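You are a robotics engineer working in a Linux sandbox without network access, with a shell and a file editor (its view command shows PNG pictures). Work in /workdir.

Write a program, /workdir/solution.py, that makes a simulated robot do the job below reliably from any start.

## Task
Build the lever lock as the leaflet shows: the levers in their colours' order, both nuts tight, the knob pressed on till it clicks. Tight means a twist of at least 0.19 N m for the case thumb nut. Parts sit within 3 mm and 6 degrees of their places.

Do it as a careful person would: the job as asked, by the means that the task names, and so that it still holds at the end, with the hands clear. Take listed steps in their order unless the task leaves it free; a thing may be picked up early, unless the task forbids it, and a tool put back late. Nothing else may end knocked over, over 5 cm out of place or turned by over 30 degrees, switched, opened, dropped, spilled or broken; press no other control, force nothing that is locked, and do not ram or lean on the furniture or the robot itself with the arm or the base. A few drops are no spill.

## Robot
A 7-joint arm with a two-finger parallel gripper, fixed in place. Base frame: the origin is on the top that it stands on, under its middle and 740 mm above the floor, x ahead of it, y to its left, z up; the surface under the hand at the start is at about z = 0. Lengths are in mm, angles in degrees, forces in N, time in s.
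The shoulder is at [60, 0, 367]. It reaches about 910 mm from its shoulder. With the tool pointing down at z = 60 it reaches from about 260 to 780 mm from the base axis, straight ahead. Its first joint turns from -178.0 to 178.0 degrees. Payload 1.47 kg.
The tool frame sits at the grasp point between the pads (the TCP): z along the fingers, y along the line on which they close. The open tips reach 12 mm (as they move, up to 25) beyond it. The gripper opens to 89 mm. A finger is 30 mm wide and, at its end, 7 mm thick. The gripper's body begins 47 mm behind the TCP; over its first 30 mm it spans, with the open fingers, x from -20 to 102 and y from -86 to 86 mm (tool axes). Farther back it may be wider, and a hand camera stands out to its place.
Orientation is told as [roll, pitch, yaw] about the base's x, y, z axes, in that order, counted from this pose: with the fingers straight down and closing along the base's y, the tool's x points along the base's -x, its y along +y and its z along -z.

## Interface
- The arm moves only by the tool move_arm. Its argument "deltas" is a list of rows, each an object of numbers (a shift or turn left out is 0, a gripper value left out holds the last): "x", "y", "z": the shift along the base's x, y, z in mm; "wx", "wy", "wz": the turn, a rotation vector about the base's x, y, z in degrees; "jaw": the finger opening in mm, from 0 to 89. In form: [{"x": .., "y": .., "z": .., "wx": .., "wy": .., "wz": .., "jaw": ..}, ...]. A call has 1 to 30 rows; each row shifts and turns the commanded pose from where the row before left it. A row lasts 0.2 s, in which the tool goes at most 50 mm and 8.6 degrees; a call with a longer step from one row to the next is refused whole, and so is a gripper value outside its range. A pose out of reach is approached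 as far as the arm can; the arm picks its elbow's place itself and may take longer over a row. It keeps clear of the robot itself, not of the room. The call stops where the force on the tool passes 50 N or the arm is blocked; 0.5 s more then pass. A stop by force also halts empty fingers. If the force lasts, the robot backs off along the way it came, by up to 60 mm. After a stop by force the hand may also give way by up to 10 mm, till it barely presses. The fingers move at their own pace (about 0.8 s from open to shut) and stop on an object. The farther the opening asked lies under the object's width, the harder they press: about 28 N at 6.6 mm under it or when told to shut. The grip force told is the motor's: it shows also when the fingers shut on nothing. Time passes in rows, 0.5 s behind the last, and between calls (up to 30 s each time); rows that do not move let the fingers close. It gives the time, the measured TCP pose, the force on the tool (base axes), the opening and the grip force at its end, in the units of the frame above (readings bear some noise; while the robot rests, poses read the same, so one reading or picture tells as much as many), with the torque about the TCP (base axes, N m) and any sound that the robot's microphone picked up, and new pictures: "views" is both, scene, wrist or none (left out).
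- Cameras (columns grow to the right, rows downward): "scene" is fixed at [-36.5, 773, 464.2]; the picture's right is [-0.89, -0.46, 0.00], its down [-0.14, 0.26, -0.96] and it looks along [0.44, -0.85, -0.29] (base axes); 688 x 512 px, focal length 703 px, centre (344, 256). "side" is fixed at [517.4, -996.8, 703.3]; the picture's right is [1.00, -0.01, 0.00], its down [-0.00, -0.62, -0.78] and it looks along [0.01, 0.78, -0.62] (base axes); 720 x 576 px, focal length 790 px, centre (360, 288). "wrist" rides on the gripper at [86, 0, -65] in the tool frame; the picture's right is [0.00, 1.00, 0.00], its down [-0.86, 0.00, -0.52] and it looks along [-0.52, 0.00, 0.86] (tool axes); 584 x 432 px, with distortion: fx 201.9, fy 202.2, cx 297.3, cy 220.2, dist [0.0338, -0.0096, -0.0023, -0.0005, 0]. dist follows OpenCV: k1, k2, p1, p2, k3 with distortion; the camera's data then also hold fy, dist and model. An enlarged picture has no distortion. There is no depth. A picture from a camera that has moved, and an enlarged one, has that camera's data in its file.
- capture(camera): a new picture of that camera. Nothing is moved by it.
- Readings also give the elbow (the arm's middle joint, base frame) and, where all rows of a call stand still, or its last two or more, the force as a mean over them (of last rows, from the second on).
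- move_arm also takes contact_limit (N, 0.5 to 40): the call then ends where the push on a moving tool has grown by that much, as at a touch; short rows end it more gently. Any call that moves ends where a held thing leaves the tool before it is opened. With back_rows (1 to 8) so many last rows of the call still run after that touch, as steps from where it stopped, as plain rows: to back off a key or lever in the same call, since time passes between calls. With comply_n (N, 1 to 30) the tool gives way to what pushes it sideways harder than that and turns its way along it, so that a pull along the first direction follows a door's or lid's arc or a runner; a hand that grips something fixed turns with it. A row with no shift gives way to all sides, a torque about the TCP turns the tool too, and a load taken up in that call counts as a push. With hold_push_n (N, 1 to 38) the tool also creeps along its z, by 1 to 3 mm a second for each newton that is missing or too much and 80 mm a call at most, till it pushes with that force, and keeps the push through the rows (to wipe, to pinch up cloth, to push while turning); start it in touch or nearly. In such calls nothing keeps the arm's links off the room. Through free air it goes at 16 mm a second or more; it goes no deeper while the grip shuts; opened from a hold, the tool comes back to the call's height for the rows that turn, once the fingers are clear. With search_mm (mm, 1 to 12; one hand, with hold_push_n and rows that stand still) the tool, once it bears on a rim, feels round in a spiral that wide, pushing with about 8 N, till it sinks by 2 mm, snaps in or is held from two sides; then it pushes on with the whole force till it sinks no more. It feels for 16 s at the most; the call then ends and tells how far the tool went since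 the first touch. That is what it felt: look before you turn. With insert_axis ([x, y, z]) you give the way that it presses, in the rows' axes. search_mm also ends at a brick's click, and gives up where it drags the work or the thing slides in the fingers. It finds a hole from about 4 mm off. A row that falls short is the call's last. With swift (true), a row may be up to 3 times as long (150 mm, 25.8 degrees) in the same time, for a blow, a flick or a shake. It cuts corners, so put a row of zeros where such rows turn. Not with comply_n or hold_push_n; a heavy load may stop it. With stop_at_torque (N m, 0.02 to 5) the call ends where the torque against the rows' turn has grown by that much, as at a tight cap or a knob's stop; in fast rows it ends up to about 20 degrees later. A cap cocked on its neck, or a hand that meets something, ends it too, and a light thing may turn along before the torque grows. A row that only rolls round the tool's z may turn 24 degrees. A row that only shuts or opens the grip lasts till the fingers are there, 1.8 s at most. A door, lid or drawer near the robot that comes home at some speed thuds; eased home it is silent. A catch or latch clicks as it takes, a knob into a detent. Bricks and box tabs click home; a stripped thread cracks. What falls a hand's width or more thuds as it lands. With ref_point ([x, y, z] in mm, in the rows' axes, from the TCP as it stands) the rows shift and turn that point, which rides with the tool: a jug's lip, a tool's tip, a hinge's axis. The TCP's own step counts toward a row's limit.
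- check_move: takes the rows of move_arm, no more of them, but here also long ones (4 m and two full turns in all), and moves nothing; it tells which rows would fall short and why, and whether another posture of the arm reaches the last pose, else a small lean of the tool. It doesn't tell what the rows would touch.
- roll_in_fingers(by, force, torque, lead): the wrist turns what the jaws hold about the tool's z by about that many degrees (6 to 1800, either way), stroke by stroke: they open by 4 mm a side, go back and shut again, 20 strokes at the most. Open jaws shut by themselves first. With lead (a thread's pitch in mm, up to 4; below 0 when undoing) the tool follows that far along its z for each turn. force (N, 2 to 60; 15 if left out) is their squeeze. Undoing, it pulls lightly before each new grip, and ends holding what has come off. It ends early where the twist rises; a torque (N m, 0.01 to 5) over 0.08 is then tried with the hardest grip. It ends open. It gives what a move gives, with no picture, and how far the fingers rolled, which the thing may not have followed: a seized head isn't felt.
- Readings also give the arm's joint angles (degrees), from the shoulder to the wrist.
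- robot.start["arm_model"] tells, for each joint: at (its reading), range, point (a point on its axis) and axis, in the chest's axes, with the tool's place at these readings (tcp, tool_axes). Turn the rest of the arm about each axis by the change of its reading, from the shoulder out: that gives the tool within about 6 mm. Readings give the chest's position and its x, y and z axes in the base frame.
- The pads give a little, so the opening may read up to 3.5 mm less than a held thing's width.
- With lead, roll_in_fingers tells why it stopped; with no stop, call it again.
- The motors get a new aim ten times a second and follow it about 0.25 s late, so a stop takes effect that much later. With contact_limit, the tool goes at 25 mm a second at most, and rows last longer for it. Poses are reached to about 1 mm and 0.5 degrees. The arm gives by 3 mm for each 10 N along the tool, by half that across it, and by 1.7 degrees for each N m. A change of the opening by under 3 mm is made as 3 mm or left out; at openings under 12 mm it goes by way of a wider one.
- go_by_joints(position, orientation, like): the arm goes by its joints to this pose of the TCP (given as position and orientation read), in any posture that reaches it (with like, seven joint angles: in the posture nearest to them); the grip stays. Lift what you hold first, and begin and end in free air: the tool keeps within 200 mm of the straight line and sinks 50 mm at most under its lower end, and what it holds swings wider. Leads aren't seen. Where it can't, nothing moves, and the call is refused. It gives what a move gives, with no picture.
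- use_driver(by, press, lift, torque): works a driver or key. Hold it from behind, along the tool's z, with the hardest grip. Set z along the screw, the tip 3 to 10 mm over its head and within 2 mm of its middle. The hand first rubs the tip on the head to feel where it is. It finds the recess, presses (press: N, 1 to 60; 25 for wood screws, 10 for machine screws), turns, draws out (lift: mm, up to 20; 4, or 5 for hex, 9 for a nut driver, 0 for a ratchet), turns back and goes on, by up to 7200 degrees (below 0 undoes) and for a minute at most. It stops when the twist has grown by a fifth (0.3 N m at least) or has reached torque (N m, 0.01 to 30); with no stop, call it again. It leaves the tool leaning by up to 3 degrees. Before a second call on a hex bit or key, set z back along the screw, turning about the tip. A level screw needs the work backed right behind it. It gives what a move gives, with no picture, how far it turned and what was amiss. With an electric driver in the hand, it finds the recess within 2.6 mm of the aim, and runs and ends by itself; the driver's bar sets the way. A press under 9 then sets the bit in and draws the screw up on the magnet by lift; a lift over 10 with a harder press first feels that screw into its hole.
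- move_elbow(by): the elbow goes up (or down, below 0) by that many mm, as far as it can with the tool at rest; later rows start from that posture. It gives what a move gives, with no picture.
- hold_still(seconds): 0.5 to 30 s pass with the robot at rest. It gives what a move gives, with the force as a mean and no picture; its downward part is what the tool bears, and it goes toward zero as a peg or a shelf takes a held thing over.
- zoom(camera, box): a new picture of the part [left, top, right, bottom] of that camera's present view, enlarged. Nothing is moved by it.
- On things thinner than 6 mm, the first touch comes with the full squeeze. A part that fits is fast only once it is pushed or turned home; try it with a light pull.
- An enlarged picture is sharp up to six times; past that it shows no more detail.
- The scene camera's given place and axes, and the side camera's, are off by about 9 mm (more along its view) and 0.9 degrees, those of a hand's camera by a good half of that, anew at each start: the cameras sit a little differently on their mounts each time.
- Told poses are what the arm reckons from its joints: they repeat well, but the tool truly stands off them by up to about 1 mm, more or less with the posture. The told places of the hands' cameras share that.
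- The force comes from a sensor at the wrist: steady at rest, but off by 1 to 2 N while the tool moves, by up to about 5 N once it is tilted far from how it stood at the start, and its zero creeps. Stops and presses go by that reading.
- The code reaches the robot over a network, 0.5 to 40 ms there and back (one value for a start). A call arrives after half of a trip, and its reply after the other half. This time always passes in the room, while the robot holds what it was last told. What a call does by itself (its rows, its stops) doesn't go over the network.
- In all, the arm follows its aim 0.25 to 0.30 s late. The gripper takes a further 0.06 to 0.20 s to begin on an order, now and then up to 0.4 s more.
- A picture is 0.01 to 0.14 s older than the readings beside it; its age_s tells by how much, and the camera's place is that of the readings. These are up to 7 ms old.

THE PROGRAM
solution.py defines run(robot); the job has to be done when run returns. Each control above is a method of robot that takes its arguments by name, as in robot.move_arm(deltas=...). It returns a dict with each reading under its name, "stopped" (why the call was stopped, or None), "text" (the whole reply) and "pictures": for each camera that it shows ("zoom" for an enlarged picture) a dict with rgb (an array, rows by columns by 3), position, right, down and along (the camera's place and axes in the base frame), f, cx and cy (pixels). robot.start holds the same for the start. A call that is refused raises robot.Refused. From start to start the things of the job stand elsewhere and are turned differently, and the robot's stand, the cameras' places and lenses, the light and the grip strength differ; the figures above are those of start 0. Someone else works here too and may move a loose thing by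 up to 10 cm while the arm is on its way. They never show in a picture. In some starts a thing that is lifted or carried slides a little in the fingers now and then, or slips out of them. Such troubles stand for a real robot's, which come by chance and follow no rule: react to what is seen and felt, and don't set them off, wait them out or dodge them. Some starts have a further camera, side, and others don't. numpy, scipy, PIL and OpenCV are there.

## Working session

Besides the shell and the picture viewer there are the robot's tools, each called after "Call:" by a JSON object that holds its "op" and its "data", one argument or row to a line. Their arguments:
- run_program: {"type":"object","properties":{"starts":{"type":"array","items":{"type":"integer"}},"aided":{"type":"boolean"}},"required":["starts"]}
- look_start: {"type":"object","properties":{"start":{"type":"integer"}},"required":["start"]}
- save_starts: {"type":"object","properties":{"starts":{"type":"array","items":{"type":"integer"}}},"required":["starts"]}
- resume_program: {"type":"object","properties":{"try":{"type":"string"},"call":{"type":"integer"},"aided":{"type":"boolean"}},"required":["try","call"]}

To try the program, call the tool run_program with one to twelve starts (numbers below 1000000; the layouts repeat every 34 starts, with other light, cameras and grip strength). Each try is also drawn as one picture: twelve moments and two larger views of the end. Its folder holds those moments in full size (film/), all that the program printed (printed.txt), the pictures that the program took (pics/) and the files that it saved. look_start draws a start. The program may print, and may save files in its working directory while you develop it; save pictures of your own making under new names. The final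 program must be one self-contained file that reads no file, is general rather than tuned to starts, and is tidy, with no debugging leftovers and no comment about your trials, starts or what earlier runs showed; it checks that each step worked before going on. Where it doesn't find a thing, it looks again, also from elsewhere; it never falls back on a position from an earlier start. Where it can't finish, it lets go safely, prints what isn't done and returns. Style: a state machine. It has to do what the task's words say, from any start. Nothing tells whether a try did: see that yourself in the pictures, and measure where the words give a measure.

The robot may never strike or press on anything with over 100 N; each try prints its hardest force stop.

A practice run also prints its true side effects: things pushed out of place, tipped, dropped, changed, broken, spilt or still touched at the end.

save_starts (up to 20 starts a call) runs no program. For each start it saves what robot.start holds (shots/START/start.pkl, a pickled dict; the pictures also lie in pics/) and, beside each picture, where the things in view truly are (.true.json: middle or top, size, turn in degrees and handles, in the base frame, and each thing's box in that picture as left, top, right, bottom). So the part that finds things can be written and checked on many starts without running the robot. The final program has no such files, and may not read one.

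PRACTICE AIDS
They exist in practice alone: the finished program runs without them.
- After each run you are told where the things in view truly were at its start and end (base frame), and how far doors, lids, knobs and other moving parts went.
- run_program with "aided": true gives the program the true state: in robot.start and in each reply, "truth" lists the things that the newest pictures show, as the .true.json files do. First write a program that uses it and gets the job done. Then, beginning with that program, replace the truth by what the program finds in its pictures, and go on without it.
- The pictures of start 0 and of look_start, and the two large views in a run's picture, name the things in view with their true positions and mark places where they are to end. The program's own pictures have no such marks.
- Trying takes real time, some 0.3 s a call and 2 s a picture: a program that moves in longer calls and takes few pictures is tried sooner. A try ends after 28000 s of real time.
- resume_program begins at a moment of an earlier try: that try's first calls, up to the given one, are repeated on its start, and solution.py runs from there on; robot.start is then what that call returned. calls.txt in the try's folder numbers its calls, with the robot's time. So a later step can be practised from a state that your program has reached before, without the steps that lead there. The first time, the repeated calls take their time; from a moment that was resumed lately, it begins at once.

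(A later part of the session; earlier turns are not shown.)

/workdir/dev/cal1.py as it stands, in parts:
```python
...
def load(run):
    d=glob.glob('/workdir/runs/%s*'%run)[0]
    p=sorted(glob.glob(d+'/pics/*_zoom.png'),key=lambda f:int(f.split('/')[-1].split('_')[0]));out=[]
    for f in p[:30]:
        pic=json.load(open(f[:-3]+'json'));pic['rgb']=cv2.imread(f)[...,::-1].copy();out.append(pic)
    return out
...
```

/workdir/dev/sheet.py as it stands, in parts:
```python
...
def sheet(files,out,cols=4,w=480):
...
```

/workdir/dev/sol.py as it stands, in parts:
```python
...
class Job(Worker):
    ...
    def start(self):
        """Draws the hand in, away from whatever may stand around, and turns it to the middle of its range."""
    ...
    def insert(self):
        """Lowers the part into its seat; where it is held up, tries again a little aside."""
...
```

```bash
cd /workdir; cat src/i_work.py; cat dev/cal1.py dev/cal2.py dev/cal3.py; cat dev/sheet.py
```

```text
# ---------------------------------------------------------------------------------- moving and looking about

HEADROOM = 58       # nothing that may have been moved unseen stands higher than this


class Failure(Exception):
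    """A step did not work."""


def over(pose, terrain, points):
    """A pose raised till the points are well clear of all that is below."""
    return raised(pose, max(terrain.lifts([pose], points)[0, -1] + 10, 0))


def route(start, goal, terrain, points):
    """Poses that lead up from start, round the shoulder at a safe height, and down to the goal."""
    a, b = polar(start), polar(goal)
    length = max(norm(goal[:3, 3] - start[:3, 3]), 2.4 * norm((b - a)[3:]))
    legs = int(np.clip(length / 70, 1, 8))
    steps = 1 + int(length / 12 / legs)
    way = np.linspace(a, b, legs * steps + 1)
    rise = terrain.lifts([from_polar(*at) for at in way], points)[:, -1] + 10
    safe = maximum_filter1d(np.where(rise > 0, way[:, 2] + rise, 0), 2 * steps + 1)[::steps]
    way = way[::steps]
    way[:, 2] = np.maximum(way[:, 2], np.minimum(np.maximum.accumulate(safe), np.maximum.accumulate(safe[::-1])[::-1]))
    return [from_polar(*at) for at in way] + [goal]


class Worker:
    """Travels and looks, clear of everything that is known to stand around."""

    def __init__(self, robot):
        self.arm = Arm(robot)
        self.kit = None
        self.parts = parts_list()
        self.part = None            # the part in work
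        self.held = None            # its pose in the tool's frame while the fingers hold it
        self.held_width = 0.0
        self.wary = False           # whether something may stand or hang in the way unseen
        self.mirages = []           # the bodies that a close look has not borne out

    def bodies(self, without=None):
        fixed = [] if self.kit is None else [Body(CASE, self.kit), Body(HOLDERS, self.kit)]
        return fixed + [part.body for part in self.parts if part is not without and part.pose is not None]

    def part_bodies(self):
        """The parts whose poses are known, the one in the fingers too."""
        if self.held is None:
            return self.bodies()[2:]
        return self.bodies(self.part)[2:] + [Body(self.part.kind.shape, self.arm.tool @ self.held)]

    def overall(self, without=None):
        terrain = Terrain(self.kit, self.bodies(without if self.held is None else self.part), 400 * EX, 900, 2.0)
        lowest = HEADROOM - 10 + self.wary * (30 if self.held is None else 2 * self.part.kind.shape.radius + 30)
        terrain.heights[1:-1, 1:-1] = np.maximum(terrain.heights[1:-1, 1:-1], lowest)
        return terrain

    def outline(self, opening=0, held=None):
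        """Points on the hand and on what it holds, in the tool's frame."""
        points, held = hand_points(round(opening or self.arm.opening)), self.held if held is None else held
        return points if held is None else np.vstack([points, apply(held, self.part.kind.shape.skin)])

    def travel(self, goal, then=(), jaw=None):
        """Goes to a pose in free air if the arm can, and can then go on through further poses."""
        arm, terrain = self.arm, self.overall()
        points = self.outline() if self.held is not None else mitten_points(round(max(arm.opening, jaw or 0)))
        if arm.flipped and self.held is None:
            spot = from_polar(heading(apply(self.kit, (-60, -200, 0)) - SHOULDER), HANDY, 240, 0)
            arm.move(*route(raised(arm.aim, max(240 - arm.aim[2, 3], 0)), spot, terrain, points))
            arm.go_by_joints(spot)
        path = route(arm.aim, goal, terrain, points)
        if self.held is None and not arm.chain.solve(path[1:] + list(then))[1].all():
            return False
        arm.raise_elbow(0.5)
        if not arm.can_follow(path + list(then)):
            arm.raise_elbow(0.03)
            if not arm.can_follow(path + list(then)):
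                return False
        if not arm.move(*path, jaw=jaw, rest=2, stride=48 if self.held is None else 30):
            self.check_grip()
            self.wary = True
            raise Failure("the arm was stopped on its way")
        return True

    def rise(self):
        """Goes straight up till the hand is clear of everything."""
        self.grope(over(self.arm.aim, self.overall(), self.outline(WIDE_OPEN)), 25, 5)

    def viewpoints(self, point, distance):
        """Tool poses that the arm can take to look at a point, and their lines of sight."""
        poses, sights = [], []
        for roll, lean, slant in lattice(range(-135, 136, 45), (-16, 0, 18, 36), np.radians((10, 26))):
            axes = from_polar(heading(point - SHOULDER), 0, 0, roll, 0, -lean)[:3, :3]
            sights.append(axes @ (-np.sin(slant), 0, np.cos(slant)))
            poses.append(rigid(axes, point - distance * sights[-1] - axes @ CAMERA[:3, 3]))
        poses, sights = np.array(poses), np.array(sights)
        joints, good = self.arm.chain.solve(poses)
        good &= (joints[:, 5] > 12) & (self.overall().room(poses, mitten_points(WIDE_OPEN), 10) >= 10)
        return poses[good], sights[good]

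    def face(self, point, distances, preference):
        """Goes to the viewpoint that the preference, a cost of its polar pose and line of sight, likes best."""
        options, roll = [], polar(self.arm.aim)[3]
        for distance in distances:
            options += [(preference(polar(pose), sight) + abs(polar(pose)[3] - roll) / 20 + distance / 4, pose, sight)
                        for pose, sight in zip(*self.viewpoints(point, distance))]
        for _, pose, sight in sorted(options, key=lambda option: option[0])[:6]:
            if self.travel(pose, jaw=WIDE_OPEN):
                return sight
        return None

    def overview(self, point, aside, tile):
        """Four views that together show the table around a point, from above it or a little aside."""
        def preference(at, sight):
            return angle_between(sight, -EZ) + (380 - at[2]) / 3

        if self.face(point + aside, (230 + tile, 190 + tile), preference) is None:
            return []
        across, along = unit(self.arm.tool[:3, 1] * (1, 1, 0)), unit(np.cross(self.arm.tool[:3, 1], EZ))
        return [self.arm.zoom(point + 1.35 * tile * a * across + tile * b * along, 1.1 * tile)
                for a, b in lattice((-1, 1), (-1, 1))]

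    def overviews(self, spots, tile):
        stations = list(filter(None, [self.overview(point, aside, tile) for point, aside in spots]))
        if not stations:
            raise Failure("the table cannot be looked at")
        self.follow_case(stations)
        return stations

    def close_ups(self, body, count, margin):
        """Close views of a body from several sides."""
        views, sights = [], []

        def preference(at, sight):
            apart = min([angle_between(sight, other) for other in sights] + [45])
            hidden = STAND.hide(body.hull, body.middle - 200 * sight).mean()
            return max(angle_between(sight, -EZ), 25) - 2 * apart + 100 * hidden

        for _ in range(count):
            sight = self.face(body.middle, (165, 200, 250), preference)
            if sight is not None:
                sights.append(sight)
                views.append(self.arm.zoom(body.hull, margin))
        return views

    def examine(self, part, credible):
        """Looks closely at the place where a part is thought to be; tells its pose, if it is there, and the views.

        In its seat a part's edges run close to those of others, so there none of them are claimed.
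        """
        kind, body, others, near_seat = part.kind, part.body, self.bodies(part), part.near_seat(self.kit)
        views = self.close_ups(body, 2, 16)
        if not views:
            return None, views
        for view in () if near_seat else views:
            view.claim([Body(BARE_MAT, self.kit), *others])
        place = undo(self.kit, body.middle)
        relief = Relief([[view] for view in views], place[:2] - 22, place[:2] + 22, self.kit)
        level = max(body.foot - self.kit[2, 3], 0)
        guesses = next(relief.search(kind.shape, kind.rests, (level,), 1, len(kind.rests)))
        fit = best_fit(kind, [part.pose] + guesses, views, others, self.kit, 0.2)
        if fit.score > (LIKELY if near_seat else credible):
            return kind.nearest(fit.pose, part.pose), views
        if fit.score < FAINT:
            self.mirages.append(body)
        return None, views

    def grope(self, goal, limit=3.0, stride=1.5):
        """A slow move that ends at a touch; tells whether it got to the goal."""
        arrived = self.arm.move(goal, stride=stride, swing=2, contact_limit=limit)
        self.check_grip()
        return arrived

    def check_grip(self):
        """Notices a slip. If the fingers were down among other things, what they have now may be one of those."""
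        arm = self.arm
        gone = "left the tool" in str(arm.reading["stopped"])
        if self.held is not None and (gone or abs(arm.opening - self.held_width) > 4 or not self.holding()):
            others = Terrain(self.kit, self.bodies(self.part), arm.tool[:3, 3], 150)
            gone |= others.room([arm.tool], jaw_points(round(self.held_width)))[0] < 0
            self.held_width, self.wary = 0 if gone else arm.opening, self.wary or not gone
            raise Failure(f"the {self.part.name} slipped")

    def holding(self):
        return self.held is not None and min(self.arm.opening, self.held_width) > 1.5

    def check_hold(self):
        """Finds how the part sits in the fingers by now; tells whether that could be seen."""
        kind, tool = self.part.kind, self.arm.tool
        guess = Body(kind.shape, tool @ self.held)
        fit = fit_in_hand(guess, self.arm.zoom(guess.hull, 8), self.bodies(self.part), tool, kind.play)
        if fit.score > FAINT:
            self.held = inverse(tool) @ fit.pose
        else:
            self.wary = True
        return fit.score > FAINT

    def kit_near(self, point):
        """The kit's pose as it shows around a point from where the hand is now."""
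        fit = fit_case(self.kit, [self.arm.zoom(point, 50)], self.part_bodies())
        return fit.pose if fit.score > FAINT else self.kit

    def follow_case(self, stations=None):
        """Looks whether the case has been pushed; the mat and what lies on it have then gone along."""
        stations = stations or [[self.arm.zoom(apply(self.kit, CASE.hull))]]
        kit = pushed_case(self.kit, stations, self.part_bodies())
        if kit is not None:
            for part in self.parts:
                if part.pose is not None and part.body.foot > self.kit[2, 3] + MAT_TOP / 2:
                    part.pose = kit @ inverse(self.kit) @ part.pose
            self.kit = self.arm.chain.kit = kit
import sys,pickle,glob,json
from sol import *
def load(run):
    d=glob.glob('/workdir/runs/%s*'%run)[0]
    p=sorted(glob.glob(d+'/pics/*_zoom.png'),key=lambda f:int(f.split('/')[-1].split('_')[0]));out=[]
    for f in p[:30]:
        pic=json.load(open(f[:-3]+'json'));pic['rgb']=cv2.imread(f)[...,::-1].copy();out.append(pic)
    return out
def view(pic,mount):
    told=camera_pose(pic);return View(pic,told@mount,Boxes((told@inverse(CAMERA),b) for b in finger_boxes(89)).grown(1)+STAND)
def find(pics):
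    views=[view(p,np.eye(4)) for p in pics[:6]];relief=Relief([views],(250,-450),(750,450),np.eye(4))
    for pose, in relief.search(CASE,UP,(MAT_TOP,),3):
        fit=refine(Body(CASE,pose),views,spread=(5,5,10,1,1,4),reach=5,slack=.4)
        if fit.score>.3 and fit.seen>300: return fit.pose
r=lambda v,n=1:np.round(v,n).tolist()
if __name__=='__main__':
  for run in sys.argv[1:]:
    pics=load(run);kit=find(pics);print(run,'found',r(kit[:3,3]),r(rotation_vector(kit)))
    mount=np.eye(4);eyes=[];cases=[]
    for pic in pics[6:14]:
        v=view(pic,mount);told=camera_pose(pic)
        fit=max((refine(Body(CASE,kit),[v],spread=(6,6,6,1,1,1),reach=q,most=2000) for q in(2,5,12)),key=lambda f:f.score)
        s=step_between(kit,fit.pose,(10,0,45))
        if fit.score>.3:
            eyes.append(told);cases.append(told@inverse(v.pose)@fit.pose);mount,kit,miss=calibrated(eyes,cases)
        print('  %.2f'%fit.score,r(s),'mount',r(step_between(np.eye(4),mount),2),'kit',r(kit[:3,3]),r(heading(kit[:3,0]),2),'miss %.2f'%miss)
from cal1 import *
def calib(eyes,cases,pri,lean=1e-3):
    corners = lattice((-75, 100), (-58, 58), (45,))
    seen = [undo(eye, apply(case, corners)) for eye, case in zip(eyes, cases)]
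    first = shift(*cases[0][:2, 3]) @ turn(z=heading(cases[0][:3, 0]))
    def poses(x): return shift(*x[:3]) @ turn(*x[3:6]), first @ shift(*x[6:9]) @ turn(*x[9:12])
    def misses(x):
        mount, kit = poses(x)
        rows = [(apply(eye @ mount, points) - apply(kit, corners)).ravel() / 0.5 for eye, points in zip(eyes, seen)]
        return np.r_[np.concatenate(rows), x / (8, 8, 8, 1, 1, 1, 99, 99, *pri, 99)]
    res = least_squares(misses, np.zeros(12), loss="soft_l1")
    return *poses(res.x), 0.5*np.median(np.abs(res.fun)), [round(float(.5*np.sqrt(np.mean(e**2))),2) for e in res.fun[:-12].reshape(len(eyes),-1)]
def observe(pics):
    kit=find(pics);mount=np.eye(4);eyes=[];cases=[]
    for pic in pics[6:14]:
        v=view(pic,mount);told=camera_pose(pic)
        fit=max((refine(Body(CASE,kit),[v],spread=(6,6,6,1,1,1),reach=q,most=2000) for q in(2,5,12)),key=lambda f:f.score)
        if fit.score>.3:
            eyes.append(told);cases.append(told@inverse(v.pose)@fit.pose);mount,kit,miss=calibrated(eyes,cases)
    return eyes,cases
if __name__=='__main__':
  for run in sys.argv[1:]:
    pics=load(run);eyes,cases=observe(pics);print(run)
    for pri in((.3,.03,.03),(3,.03,.03),(3,1,1)):
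        mount,kit,miss,each=calib(eyes,cases,pri)
        f=refine(Body(CASE,kit),[view(p,mount) for p in pics[6:14]],spread=(2,2,2,1,1,1),reach=2)
        print(' ',pri,'mount',r(step_between(np.eye(4),mount),2),'kit',r(kit[:3,3]),r(rotation_vector(kit@turn(z=45)),2),'miss %.2f'%miss,each,'joint %.2f'%f.score)
from cal2 import *
import os,re
for d in sorted(glob.glob('/workdir/runs/04[12389]_*')+glob.glob('/workdir/runs/05[56]_*'))[int(sys.argv[1])::2]:
    run=os.path.basename(d)
    try: eyes,cases=observe(load(run))
    except Exception as e: print(run,'err');continue
    mount,kit,miss,each=calib(eyes,cases,(.3,.03,.03));y=heading(kit[:3,0]);j=''
    if os.path.exists(d+'/log.txt'):
        m=re.search(r'== calibrate.*?move_a[^\n]* j\[(\S+) (\S+) (\S+)',open(d+'/log.txt').read(),re.S);j=m and ' '.join(m.groups())
    print(run[:3]+'/'+run[9:],len(eyes),'%.2f'%miss,'%.2f@%d'%(max(each),np.argmax(each)),'yaw %.2f'%((y+22.5)%45-22.5),j,flush=True)
import sys,cv2,numpy as np
def sheet(files,out,cols=4,w=480):
    import os
    if os.path.exists(out): os.remove(out)
    ims=[]
    for f in files:
        im=cv2.imread(f) if isinstance(f,str) else f
        h=int(im.shape[0]*w/im.shape[1]); im=cv2.resize(im,(w,h),interpolation=cv2.INTER_AREA if im.shape[1]>w else cv2.INTER_CUBIC)
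        if isinstance(f,str): cv2.putText(im,f[-28:],(3,14),0,0.45,(0,255,255),1)
        ims.append(im)
    H=max(i.shape[0] for i in ims)
    rows=(len(ims)+cols-1)//cols
    S=np.zeros((rows*H,cols*w,3),np.uint8)
    for i,im in enumerate(ims): S[(i//cols)*H:(i//cols)*H+im.shape[0],(i%cols)*w:(i%cols+1)*w]=im
    cv2.imwrite(out,S)
if __name__=='__main__':
    sheet(sys.argv[4:],sys.argv[1],int(sys.argv[2]),int(sys.argv[3]))
```

```bash
cd /workdir; d=$(ls -d runs/056*303*); echo $d; sed -n 500,640p $d/calls.txt | cut -c1-150; cat $d/printed.txt
```

```text
runs/056_start303
500 712.0 s move_arm
501 713.2 s move_arm
502 713.2 s zoom
503 713.5 s check_move
504 717.1 s move_arm
505 717.1 s zoom
506 717.3 s check_move
507 723.5 s move_arm
508 723.5 s zoom
509 724.1 s check_move
510 730.1 s move_arm
511 730.1 s zoom
512 731.9 s move_arm
513 734.6 s move_arm
514 736.0 s move_arm
515 737.5 s move_arm
516 737.5 s zoom
517 737.7 s check_move
518 741.5 s move_arm
519 741.5 s zoom
520 741.5 s zoom
521 743.5 s move_arm
522 743.5 s zoom
523 743.6 s zoom
524 744.6 s move_arm
525 747.8 s move_arm
526 749.0 s move_arm
527 750.9 s move_arm
528 752.1 s move_arm
529 752.1 s zoom
530 752.4 s check_move
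531 755.7 s move_arm
532 755.7 s zoom
533 755.7 s zoom
534 755.8 s zoom
535 755.8 s zoom
536 756.0 s check_move
537 758.9 s move_arm
538 758.9 s zoom
539 758.9 s zoom
540 758.9 s zoom
541 759.0 s zoom
542 759.1 s check_move
543 761.3 s move_arm
544 761.3 s zoom
545 761.3 s zoom
546 761.3 s zoom
547 761.3 s zoom
548 761.5 s check_move
549 764.1 s move_arm
550 764.1 s zoom
551 764.1 s zoom
552 764.1 s zoom
553 764.1 s zoom
554 764.3 s check_move
555 766.5 s move_arm
556 766.5 s zoom
557 766.5 s zoom
558 766.5 s zoom
559 766.5 s zoom
560 766.7 s check_move
561 769.2 s move_arm
562 769.3 s zoom
563 769.3 s zoom
564 769.3 s zoom
565 769.3 s zoom
566 769.5 s check_move
567 771.6 s move_arm
568 771.6 s zoom
569 771.6 s zoom
570 771.6 s zoom
571 771.7 s zoom
572 771.8 s check_move
573 774.8 s move_arm
574 774.8 s zoom
575 774.8 s zoom
576 774.8 s zoom
577 774.8 s zoom
578 775.0 s check_move
579 777.0 s move_arm
580 777.0 s zoom
581 777.0 s zoom
582 777.0 s zoom
583 777.0 s zoom
584 807.0 s check_move
585 810.4 s move_arm
586 810.4 s zoom
587 810.6 s check_move
588 816.0 s move_arm
589 816.0 s zoom
590 816.5 s check_move
591 819.5 s move_arm
592 819.5 s zoom
593 819.7 s check_move
594 826.3 s move_arm
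595 828.6 s move_arm
596 828.6 s zoom
597 829.1 s check_move
598 834.5 s move_arm
599 834.5 s zoom
600 834.7 s check_move
601 840.1 s move_arm
602 840.1 s zoom
603 840.9 s check_move
604 844.3 s move_arm
605 844.3 s zoom
606 844.5 s check_move
607 850.7 s move_arm
608 850.7 s zoom
609 851.2 s check_move
610 854.6 s move_arm
611 854.6 s zoom
612 854.8 s check_move
613 860.1 s move_arm
614 860.2 s zoom
615 862.1 s move_elbow
616 862.1 s check_move
617 864.8 s move_arm
618 866.0 s move_arm
619 866.2 s check_move
620 869.1 s move_arm
621 869.1 s zoom
622 869.1 s zoom
623 869.1 s zoom
624 869.1 s zoom
625 869.3 s check_move
626 871.9 s move_arm
627 871.9 s zoom
628 871.9 s zoom
629 871.9 s zoom
630 871.9 s zoom
631 872.1 s check_move
632 874.2 s move_arm
633 874.2 s zoom
634 874.3 s zoom
635 874.3 s zoom
636 874.3 s zoom
637 874.5 s check_move
638 877.0 s move_arm
639 877.0 s zoom
640 877.0 s zoom
Trouble: the arm was stopped on its way
Trouble: the keep slipped
Trouble: the arm was stopped on its way
The lock is built.
```

```bash
cd /workdir; cat src/e_arm.py
```

```text
# ----------------------------------------------------------------------------------------------- the arm

SHOULDER = np.array([60.0, 0.0, 367.0])
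STAND_FRONT, STAND_SIDES, STAND_TOP = 138, (-135, 217), 102     # the plate that bears the arm and overhangs the table
STAND = Boxes([(np.eye(4), (-200, STAND_FRONT, *STAND_SIDES, 67, STAND_TOP))])
DOWN = turn(y=180)
CAMERA = rigid(np.array([[0, 1, 0], [-0.8562, 0, -0.5167], [-0.5167, 0, 0.8562]]).T, (86, 0, -65))
WIDE_OPEN = 89
PAD = 15.5          # half the width of a finger's pad
PICK_SPARE, RELEASE_SPARE = 5, 2    # the least by which the fingers stand wider than a part
ROW_KEYS = ("x", "y", "z", "wx", "wy", "wz")


def tip_reach(opening):
    """How far the finger tips stand beyond the TCP."""
    return np.sqrt(55 ** 2 - (opening / 2 - 9) ** 2) - 29.7


def finger_boxes(opening):
    tip, gap = tip_reach(opening), opening / 2
    links = ((PAD, 7, 0, 41), (8, 13.5, 8, 41), (14, 16, 38, 55), (6, min(45, 86 - gap), 55, 100))
    return [(-x, x, side * gap, side * (gap + y), tip - low, tip - high)
            for x, y, low, high in links for side in (1, -1)]


def hand_boxes(opening):
    body = [(-37, 37, -52, 52, -150, -45), (72, 106, -13, 13, -92, -55), (35, 90, -10, 10, -130, -80),
            (-55, -33, -25, 25, -118, -82), (-45, 45, -45, 45, -330, -150)]
    return Boxes((np.eye(4), limits) for limits in finger_boxes(opening) + body)


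@lru_cache(None)
def hand_points(opening):
    """Points on the hand, dense at the finger ends; the rest is taken a little larger than it is."""
    boxes = hand_boxes(opening)
    points = []
    for number, (pose, half) in enumerate(zip(boxes.poses, boxes.half)):
        step, spare = (2.0, 0) if number < 4 else (7, 1) if number < 8 else (16, 5)
        grid = lattice(*(span(-h, h, step) for h in half + spare))
        points.append(apply(pose, grid[(np.abs(grid) > half + spare - 1e-6).any(1)]))
    points = np.vstack(points)
    sparse = (points[:, 2] > tip_reach(opening) - 12) | (np.arange(len(points)) % 3 == 0) | (points[:, 2] < -20)
    return np.float32(points[sparse])


@lru_cache(4)
def mitten_points(opening):
    """Points on the hand with the fingers anywhere up to this opening."""
    return np.unique(np.vstack([hand_points(round(between)) for between in span(0, opening, 30)]), axis=0)


@lru_cache(None)
def jaw_points(width):
    """Points on the hand as it stands around a thing of this width, and across the gap between the tips."""
    gap = lattice(span(-PAD, PAD, 3), span(-width / 2, width / 2, 3), (tip_reach(width),))
    return np.vstack([hand_points(width + PICK_SPARE), gap])


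@lru_cache(None)
def hand_hull(opening):
    return hand_points(opening)[ConvexHull(hand_points(opening)).vertices]


def withdrawn(tool, distance):
    """A tool pose drawn back the steepest way that keeps the pads in their planes."""
    return shift(*distance * unit(EZ - tool[2, 1] * tool[:3, 1])) @ tool


def polar(pose):
    """A tool pose as the arm sees it: azimuth, radius, height, roll of the last joint, and lean."""
    azimuth = heading(pose[:3, 3] - SHOULDER)
    seen = turn(z=-azimuth) @ pose
    lean = aligning(-EZ, seen[:3, 2])
    roll = -heading((inverse(lean) @ seen)[:3, 0])
    return np.r_[azimuth, norm((pose[:3, 3] - SHOULDER)[:2]), pose[2, 3], roll, rotation_vector(lean)[:2]]


def from_polar(azimuth, radius, height, roll, lean_x=0.0, lean_y=0.0):
    return (shift(SHOULDER[0]) @ turn(z=azimuth) @ shift(radius, 0, height) @ turn(lean_x, lean_y)
            @ turn(z=180 - roll) @ DOWN)


class Chain:
    """The arm's joints, solved for many tool poses at once with the elbow up."""

    def __init__(self, start):
        model, chest = start["arm_model"], np.array(start["chest position"])
        self.at, self.points, self.axes = np.array(model["at"]), model["point"] + chest, unit(model["axis"])
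        self.low, self.high = np.transpose(model["range"]) + [[4, 4, 4, 39, 65, 55, 20], [-4, -4, -4, -3, -65, -6, -20]]
        self.tool = rigid(Rotation.from_matrix(np.transpose(model["tool_axes"])).as_matrix(), model["tcp"] + chest)
        self.kit = None

    def forward(self, joints):
        """The tool's poses, how they change with each joint, and where the joints are."""
        pose, points, axes = np.tile(np.eye(4), (len(joints), 1, 1)), [], []
        for angle, point, axis in zip(np.radians(joints - self.at).T, self.points, self.axes):
            points.append(pose[:, :3, :3] @ point + pose[:, :3, 3])
            axes.append(pose[:, :3, :3] @ axis)
            link = np.tile(np.eye(4), (len(joints), 1, 1))
            link[:, :3, :3] = Rotation.from_rotvec(angle[:, None] * axis).as_matrix()
            link[:, :3, 3] = point - link[:, :3, :3] @ point
            pose = pose @ link
        pose, points, axes = pose @ self.tool, np.stack(points, 1), np.stack(axes, 1)
        return pose, np.concatenate([np.cross(axes, pose[:, None, :3, 3] - points), 200 * axes], 2), points

    def solve(self, poses):
        """Joint angles for each pose, and whether they reach it."""
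        poses = np.asarray(poses)
        azimuth = heading((poses[:, :3, 3] - SHOULDER).T)
        joints = np.tile([0.0, 15, 0, 80, 0, 65, 0], (len(poses), 1))
        joints[:, 0], joints[:, 6] = azimuth, wrapped(azimuth - heading((poses[:, :3, 0] - poses[:, :3, 2] * (
            poses[:, 2:3, 0] / np.minimum(poses[:, 2:3, 2] - 1, -0.1))).T))
        for _ in range(24):
            now, slopes, places = self.forward(joints)
            twist = Rotation.from_matrix(poses[:, :3, :3] @ now[:, :3, :3].transpose(0, 2, 1)).as_rotvec()
            error = np.c_[poses[:, :3, 3] - now[:, :3, 3], 200 * twist]
            slopes[:, 2] = 0
            step = np.linalg.solve(slopes @ slopes.transpose(0, 2, 1) + 150 * np.eye(7), slopes @ error[..., None])
            step = np.degrees(step[..., 0])
            joints = np.clip(joints + step * 25 / np.maximum(np.abs(step).max(1, keepdims=True), 25),
                             self.low, self.high)
        return joints, (norm(error) < 1.5) & self.under_shelf(places)

    def under_shelf(self, places):
        """Whether the forearm and the wrist keep off the shelf."""
        if self.kit is None:
            return True
        limb = undo(self.kit, np.vstack([np.linspace(places[:, 3], places[:, 5], 8), places[None, :, 6]]))
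        return (norm(np.maximum((SHELF_FRONT, SHELF_BOTTOM) - limb[..., 1:], 0)) > 85).all(0)


class Arm:
    """Moves the tool, works the fingers and takes pictures with the hand's camera."""

    def __init__(self, robot):
        self.robot, self.reading, self.chain = robot, robot.start, Chain(robot.start)
        self.lens = robot.start["pictures"]["wrist"]
        self.mount = np.eye(4)      # how far the camera truly sits off its told place
        self.aim = self.tool        # the commanded pose, from which the rows count
        self.clicked = False        # whether a click has been heard

    @property
    def tool(self):
        lean = Rotation.from_euler("xyz", self.reading["orientation"], degrees=True).as_matrix()
        return rigid(lean, self.reading["position"]) @ DOWN

    @property
    def opening(self):
        return self.reading["width"]

    @property
    def force(self):
        return np.array(self.reading["ft_force"])

    @property
    def twist(self):
        """The torque against a turn to the right, as seen from above."""
        return self.reading["wrist_torque"][2]

    def order(self, rows, **options):
        self.reading = self.robot.move_arm(deltas=rows, **options)
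        self.clicked |= any(sound in str(self.reading.get("heard")) for sound in ("snap", "click"))

    def rows(self, poses, stride, swing=8.0):
        rows, last = [], self.aim
        for pose in poses:
            step = step_between(last, pose)
            count = max(1, int(np.ceil(max(norm(step[:3]) / stride, norm(step[3:]) / swing))))
            rows += [step / count] * count
            last = pose
        return rows

    def can_follow(self, poses):
        """Asks the robot whether it could lead the tool through these poses from its present posture."""
        rows = [dict(zip(ROW_KEYS, map(float, row))) for row in self.rows(poses, 999, 999)]
        return "every row is in reach" in self.robot.check_move(deltas=rows)["text"]

    def move(self, *poses, stride=48.0, swing=8.0, jaw=None, rest=1, **options):
        """Leads the tool through the poses; tells whether it got there without a stop."""
        rows = self.rows(poses, stride, swing) + [np.zeros(6)] * rest
        for first in range(0, len(rows), 30):
            deltas = [dict(zip(ROW_KEYS, map(float, row))) for row in rows[first:first + 30]]
            if jaw is not None:
                deltas[0]["jaw"] = float(np.clip(jaw, 0, WIDE_OPEN))
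            self.order(deltas, **options)
            for row in rows[first:first + 30]:
                self.aim = nudged(self.aim, row)
            if self.reading["stopped"] or norm(step_between(self.aim, self.tool)) > 5:
                self.aim = self.tool
                return False
        miss = step_between(self.aim, self.tool)
        if rest and "hold_push_n" not in options:
            self.aim = nudged(self.aim, miss * np.clip(norm(miss[:3]) - 0.3, 0.15, 0.7))
        return True

    def roll(self, angle, swing=23.0, **options):
        """Turns the tool to the right about its own axis."""
        legs = np.linspace(0, angle, 2 + int(abs(angle) / 100))[1:]
        return self.move(*(self.aim @ turn(z=leg) for leg in legs), swing=swing, **options)

    def settle(self, pose):
        """Goes to a pose nearby, as exactly as the motors' steps allow."""
        for _ in range(3):
            self.move(pose, stride=3, swing=2)
            if norm((pose - self.tool)[:2, 3]) < 0.35:
                return

    def grip(self, opening):
        self.order([{"jaw": float(np.clip(opening, 0, WIDE_OPEN))}])

    def raise_elbow(self, slack=0.1):
        """Brings the arm into the posture that the plans assume, with the tool at rest."""
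        if abs(np.sin(np.radians(self.reading["joint angles"][1:3])).prod()) > slack:
            self.reading = self.robot.move_elbow(by=250)

    @property
    def flipped(self):
        """Whether the shoulder or the wrist has turned over, which costs the arm much of its reach."""
        _, shoulder, upper_arm, _, forearm, wrist, _ = self.reading["joint angles"]
        return (abs(upper_arm) > 100 and shoulder < 0) or (abs(forearm) > 100 and wrist < 0)

    def go_by_joints(self, pose):
        """Goes to a pose in the posture that the plans assume."""
        angles = Rotation.from_matrix((pose @ DOWN)[:3, :3]).as_euler("xyz", degrees=True)
        self.reading = self.robot.go_by_joints(position=pose[:3, 3].tolist(), orientation=angles.tolist(),
                                               like=self.chain.solve([pose])[0][0].tolist())
        self.aim = self.tool

    def zoom(self, points, margin=8.0):
        """An enlarged view of these points, with a margin in mm around them."""
        seen = undo(self.tool @ CAMERA @ self.mount, np.atleast_2d(points))
        depth = np.maximum(seen[:, 2:], 20)
        flat = np.vstack([(seen[:, :2] + side) / depth for side in (-margin, margin)])
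        square = np.minimum(np.square(norm(flat)), 2.5)[:, None]
        bend = 1 + self.lens["dist"][0] * square + self.lens["dist"][1] * square ** 2
        size = np.array(self.lens["rgb"].shape[1::-1])
        pixels = np.clip(flat * bend * self.lens["f"] + (self.lens["cx"], self.lens["cy"]), 0, size)
        half = size * max((np.ptp(pixels, axis=0) / size).max(), 1 / 6) / 2
        middle = np.clip((pixels.min(0) + pixels.max(0)) / 2, half, size - half)
        box = [int(round(v)) for v in np.r_[middle - half, middle + half]]
        picture = self.robot.zoom(camera="wrist", box=box)["pictures"]["zoom"]
        told = camera_pose(picture)
        told[:3, 3] = (told[:3, 3] + apply(self.tool, CAMERA[:3, 3])) / 2
        fingers = Boxes((self.tool, box) for box in finger_boxes(self.opening)).grown(1)
        return View(picture, told @ self.mount, fingers + STAND)
```

```bash
cd /workdir; d=runs/056_start303; python3 - <<'E'
import glob,re,json,sys
sys.path.insert(0,'dev')
from sheet import sheet
d='runs/056_start303'
p=sorted(glob.glob(d+'/pics/*_zoom.png'),key=lambda f:int(f.split('/')[-1].split('_')[0]))
calls=[l.split() for l in open(d+'/calls.txt') if 'zoom' in l]
sel=[(c[0],f) for c,f in zip(calls,p) if int(c[0]) in (511,516,519,522,529,586,589,592,596,599,602,605,608,611,614,621)]
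print(sel)
sheet([f for c,f in sel],'dev/s.png',4,440)
for c,f in sel: print(c,[round(v) for v in json.load(open(f[:-3]+'json'))['position']])
E
ls $d $d/film
```

```text
[('511', 'runs/056_start303/pics/554_zoom.png'), ('516', 'runs/056_start303/pics/559_zoom.png'), ('519', 'runs/056_start303/pics/562_zoom.png'), ('522', 'runs/056_start303/pics/565_zoom.png'), ('529', 'runs/056_start303/pics/573_zoom.png'), ('586', 'runs/056_start303/pics/631_zoom.png'), ('589', 'runs/056_start303/pics/634_zoom.png'), ('592', 'runs/056_start303/pics/637_zoom.png'), ('596', 'runs/056_start303/pics/641_zoom.png'), ('599', 'runs/056_start303/pics/644_zoom.png'), ('602', 'runs/056_start303/pics/647_zoom.png'), ('605', 'runs/056_start303/pics/650_zoom.png'), ('608', 'runs/056_start303/pics/654_zoom.png'), ('611', 'runs/056_start303/pics/657_zoom.png'), ('614', 'runs/056_start303/pics/660_zoom.png'), ('621', 'runs/056_start303/pics/667_zoom.png')]
511 [310, -109, 120]
516 [311, -109, 89]
519 [562, -220, 145]
522 [561, -220, 122]
529 [562, -220, 156]
586 [576, 7, 183]
589 [496, 58, 169]
592 [604, -266, 183]
596 [548, -377, 176]
599 [591, 70, 184]
602 [509, -4, 201]
605 [245, -268, 169]
608 [370, -311, 136]
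611 [719, -176, 184]
614 [675, -292, 177]
621 [407, -18, 326]
runs/056_start303:
calls.txt
film
film.png
pics
printed.txt
solution.py

runs/056_start303/film:
00_0s.png
01_53s.png
02_130s.png
03_211s.png
04_292s.png
05_482s.png
06_672s.png
07_1023s.png
08_1201s.png
09_1486s.png
10_1741s.png
11_2132s.png
```

View /workdir/dev/s.png

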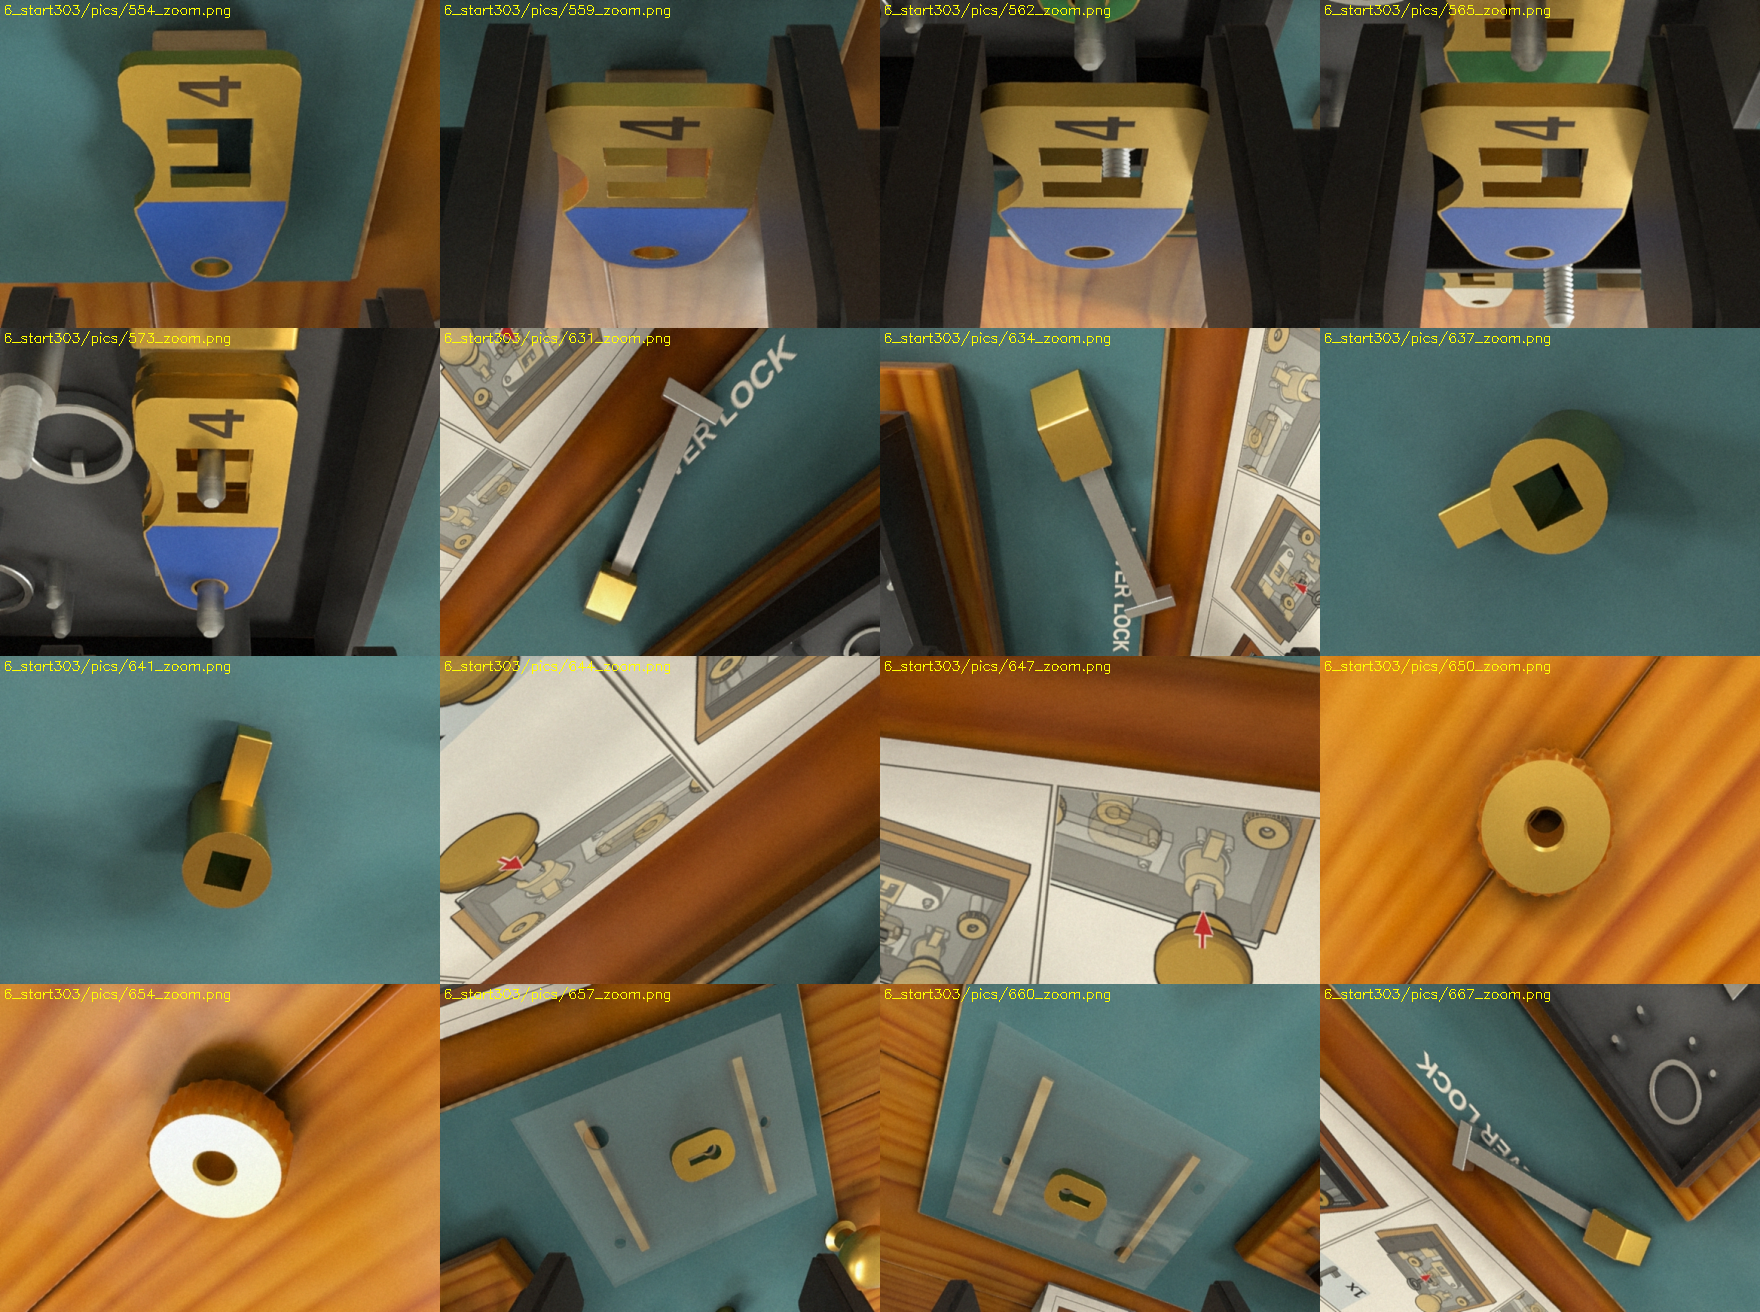

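```bash
cd /workdir; cat > solution.py <<'E'
def run(robot):
    print(robot.start["text"])
    for c in ("scene", "wrist", "side"):
        try:
            robot.capture(camera=c)
        except Exception as e:
            print(c, e)
E
```

```text
(no output)
```

Call:
{"op": "resume_program", "data": {
  "try": "056_start303",
  "call": 617
}}

```text
start 303: the program ran to its end; ended at 865 s after 3 calls; force stops 0; side effects: lever key is still touched; picture: runs/058_start303/film.png
truly, at the start (base frame, mm): dead bolt middle [293.0, -37.0, 24.0], turned 44.0 degrees; red lock lever middle [340.0, 110.0, 21.0], turned -45.0 degrees; yellow lock lever middle [258.0, 28.0, 21.0], turned -45.0 degrees; green lock lever middle [381.0, 151.0, 21.0], turned -45.0 degrees; blue lock lever middle [217.0, -13.0, 21.0], turned -45.0 degrees; white lock lever middle [299.0, 69.0, 21.0], turned -45.0 degrees; key curtain middle [606.0, -404.0, 23.0], turned -16.0 degrees; latch follower middle [583.0, -315.0, 25.0], turned -45.0 degrees; latch bolt middle [546.0, 6.0, 20.0], turned 157.0 degrees; bolt keep middle [449.0, -364.0, 16.0], turned -95.0 degrees; clear lock cover middle [698.0, -224.0, 27.0], turned -45.0 degrees; knob spindle middle [428.0, -223.0, 41.0], turned -45.0 degrees; bit key middle [474.0, -269.0, 53.0], turned -45.0 degrees; case thumb nut middle [366.0, -258.0, 7.0], turned -172.0 degrees; case thumb nut middle [274.0, -272.0, 7.0], turned 135.0 degrees; door knob middle [686.0, -371.0, 33.0], turned 125.0 degrees
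truly, at the end (base frame, mm): dead bolt middle [479.0, -143.0, 46.0], turned -46.0 degrees; yellow lock lever middle [463.0, -127.0, 41.0], turned -46.0 degrees; green lock lever middle [463.0, -126.0, 44.0], turned -45.0 degrees; blue lock lever middle [463.0, -127.0, 47.0], turned -46.0 degrees; white lock lever middle [297.0, 69.0, 21.0], turned -46.0 degrees; key curtain middle [600.0, -406.0, 23.0], turned -16.0 degrees; latch follower middle [578.0, -316.0, 25.0], turned -45.0 degrees; latch bolt middle [543.0, 5.0, 20.0], turned 157.0 degrees; bolt keep middle [446.0, -366.0, 16.0], turned -96.0 degrees; clear lock cover middle [694.0, -226.0, 27.0], turned -45.0 degrees; knob spindle middle [423.0, -223.0, 41.0], turned -45.0 degrees; bit key middle [466.0, -270.0, 53.0], turned -45.0 degrees; case thumb nut middle [366.0, -258.0, 7.0], turned -172.0 degrees; case thumb nut middle [274.0, -272.0, 7.0], turned 135.0 degrees; door knob middle [680.0, -373.0, 33.0], turned 124.0 degrees; rim lock case middle [487.0, -118.0, 43.0], turned -46.0 degrees
time_s: 864.8
position: [437.1, -226.7, 105.3]
orientation: [14.8, -1.1, 52.3]
ft_force: [21.9, 1.7, -4.1]
mean force: [21.6, 2.11, -4.24]
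wrist_torque: [0.09, -0.37, 0.84]
width: 89.2
gripper_force: 1.7
joint angles: [-3.4, 29.8, -29.5, 119.9, 22.0, 50.8, 79.6]
elbow: [244.1, -37.0, 598.0]
joints allow a turn about the tool's z of: [120.0, -310.0]
chest position: [-0.0, 0.0, 366.8]
chest axes: [[1.0, 0.0, -0.0001], [0.0, 1.0, 0.0], [0.0001, 0.0, 1.0]]
```

```bash
cd /workdir; ls runs/058_start303/pics | tail; d=runs/058_start303; python3 dev/sheet.py dev/s.png 2 800 $(ls $d/pics/*.png | tail -3)
```

```text
665_scene.json
665_scene.png
666_wrist.json
666_wrist.png
667_side.json
667_side.png
```

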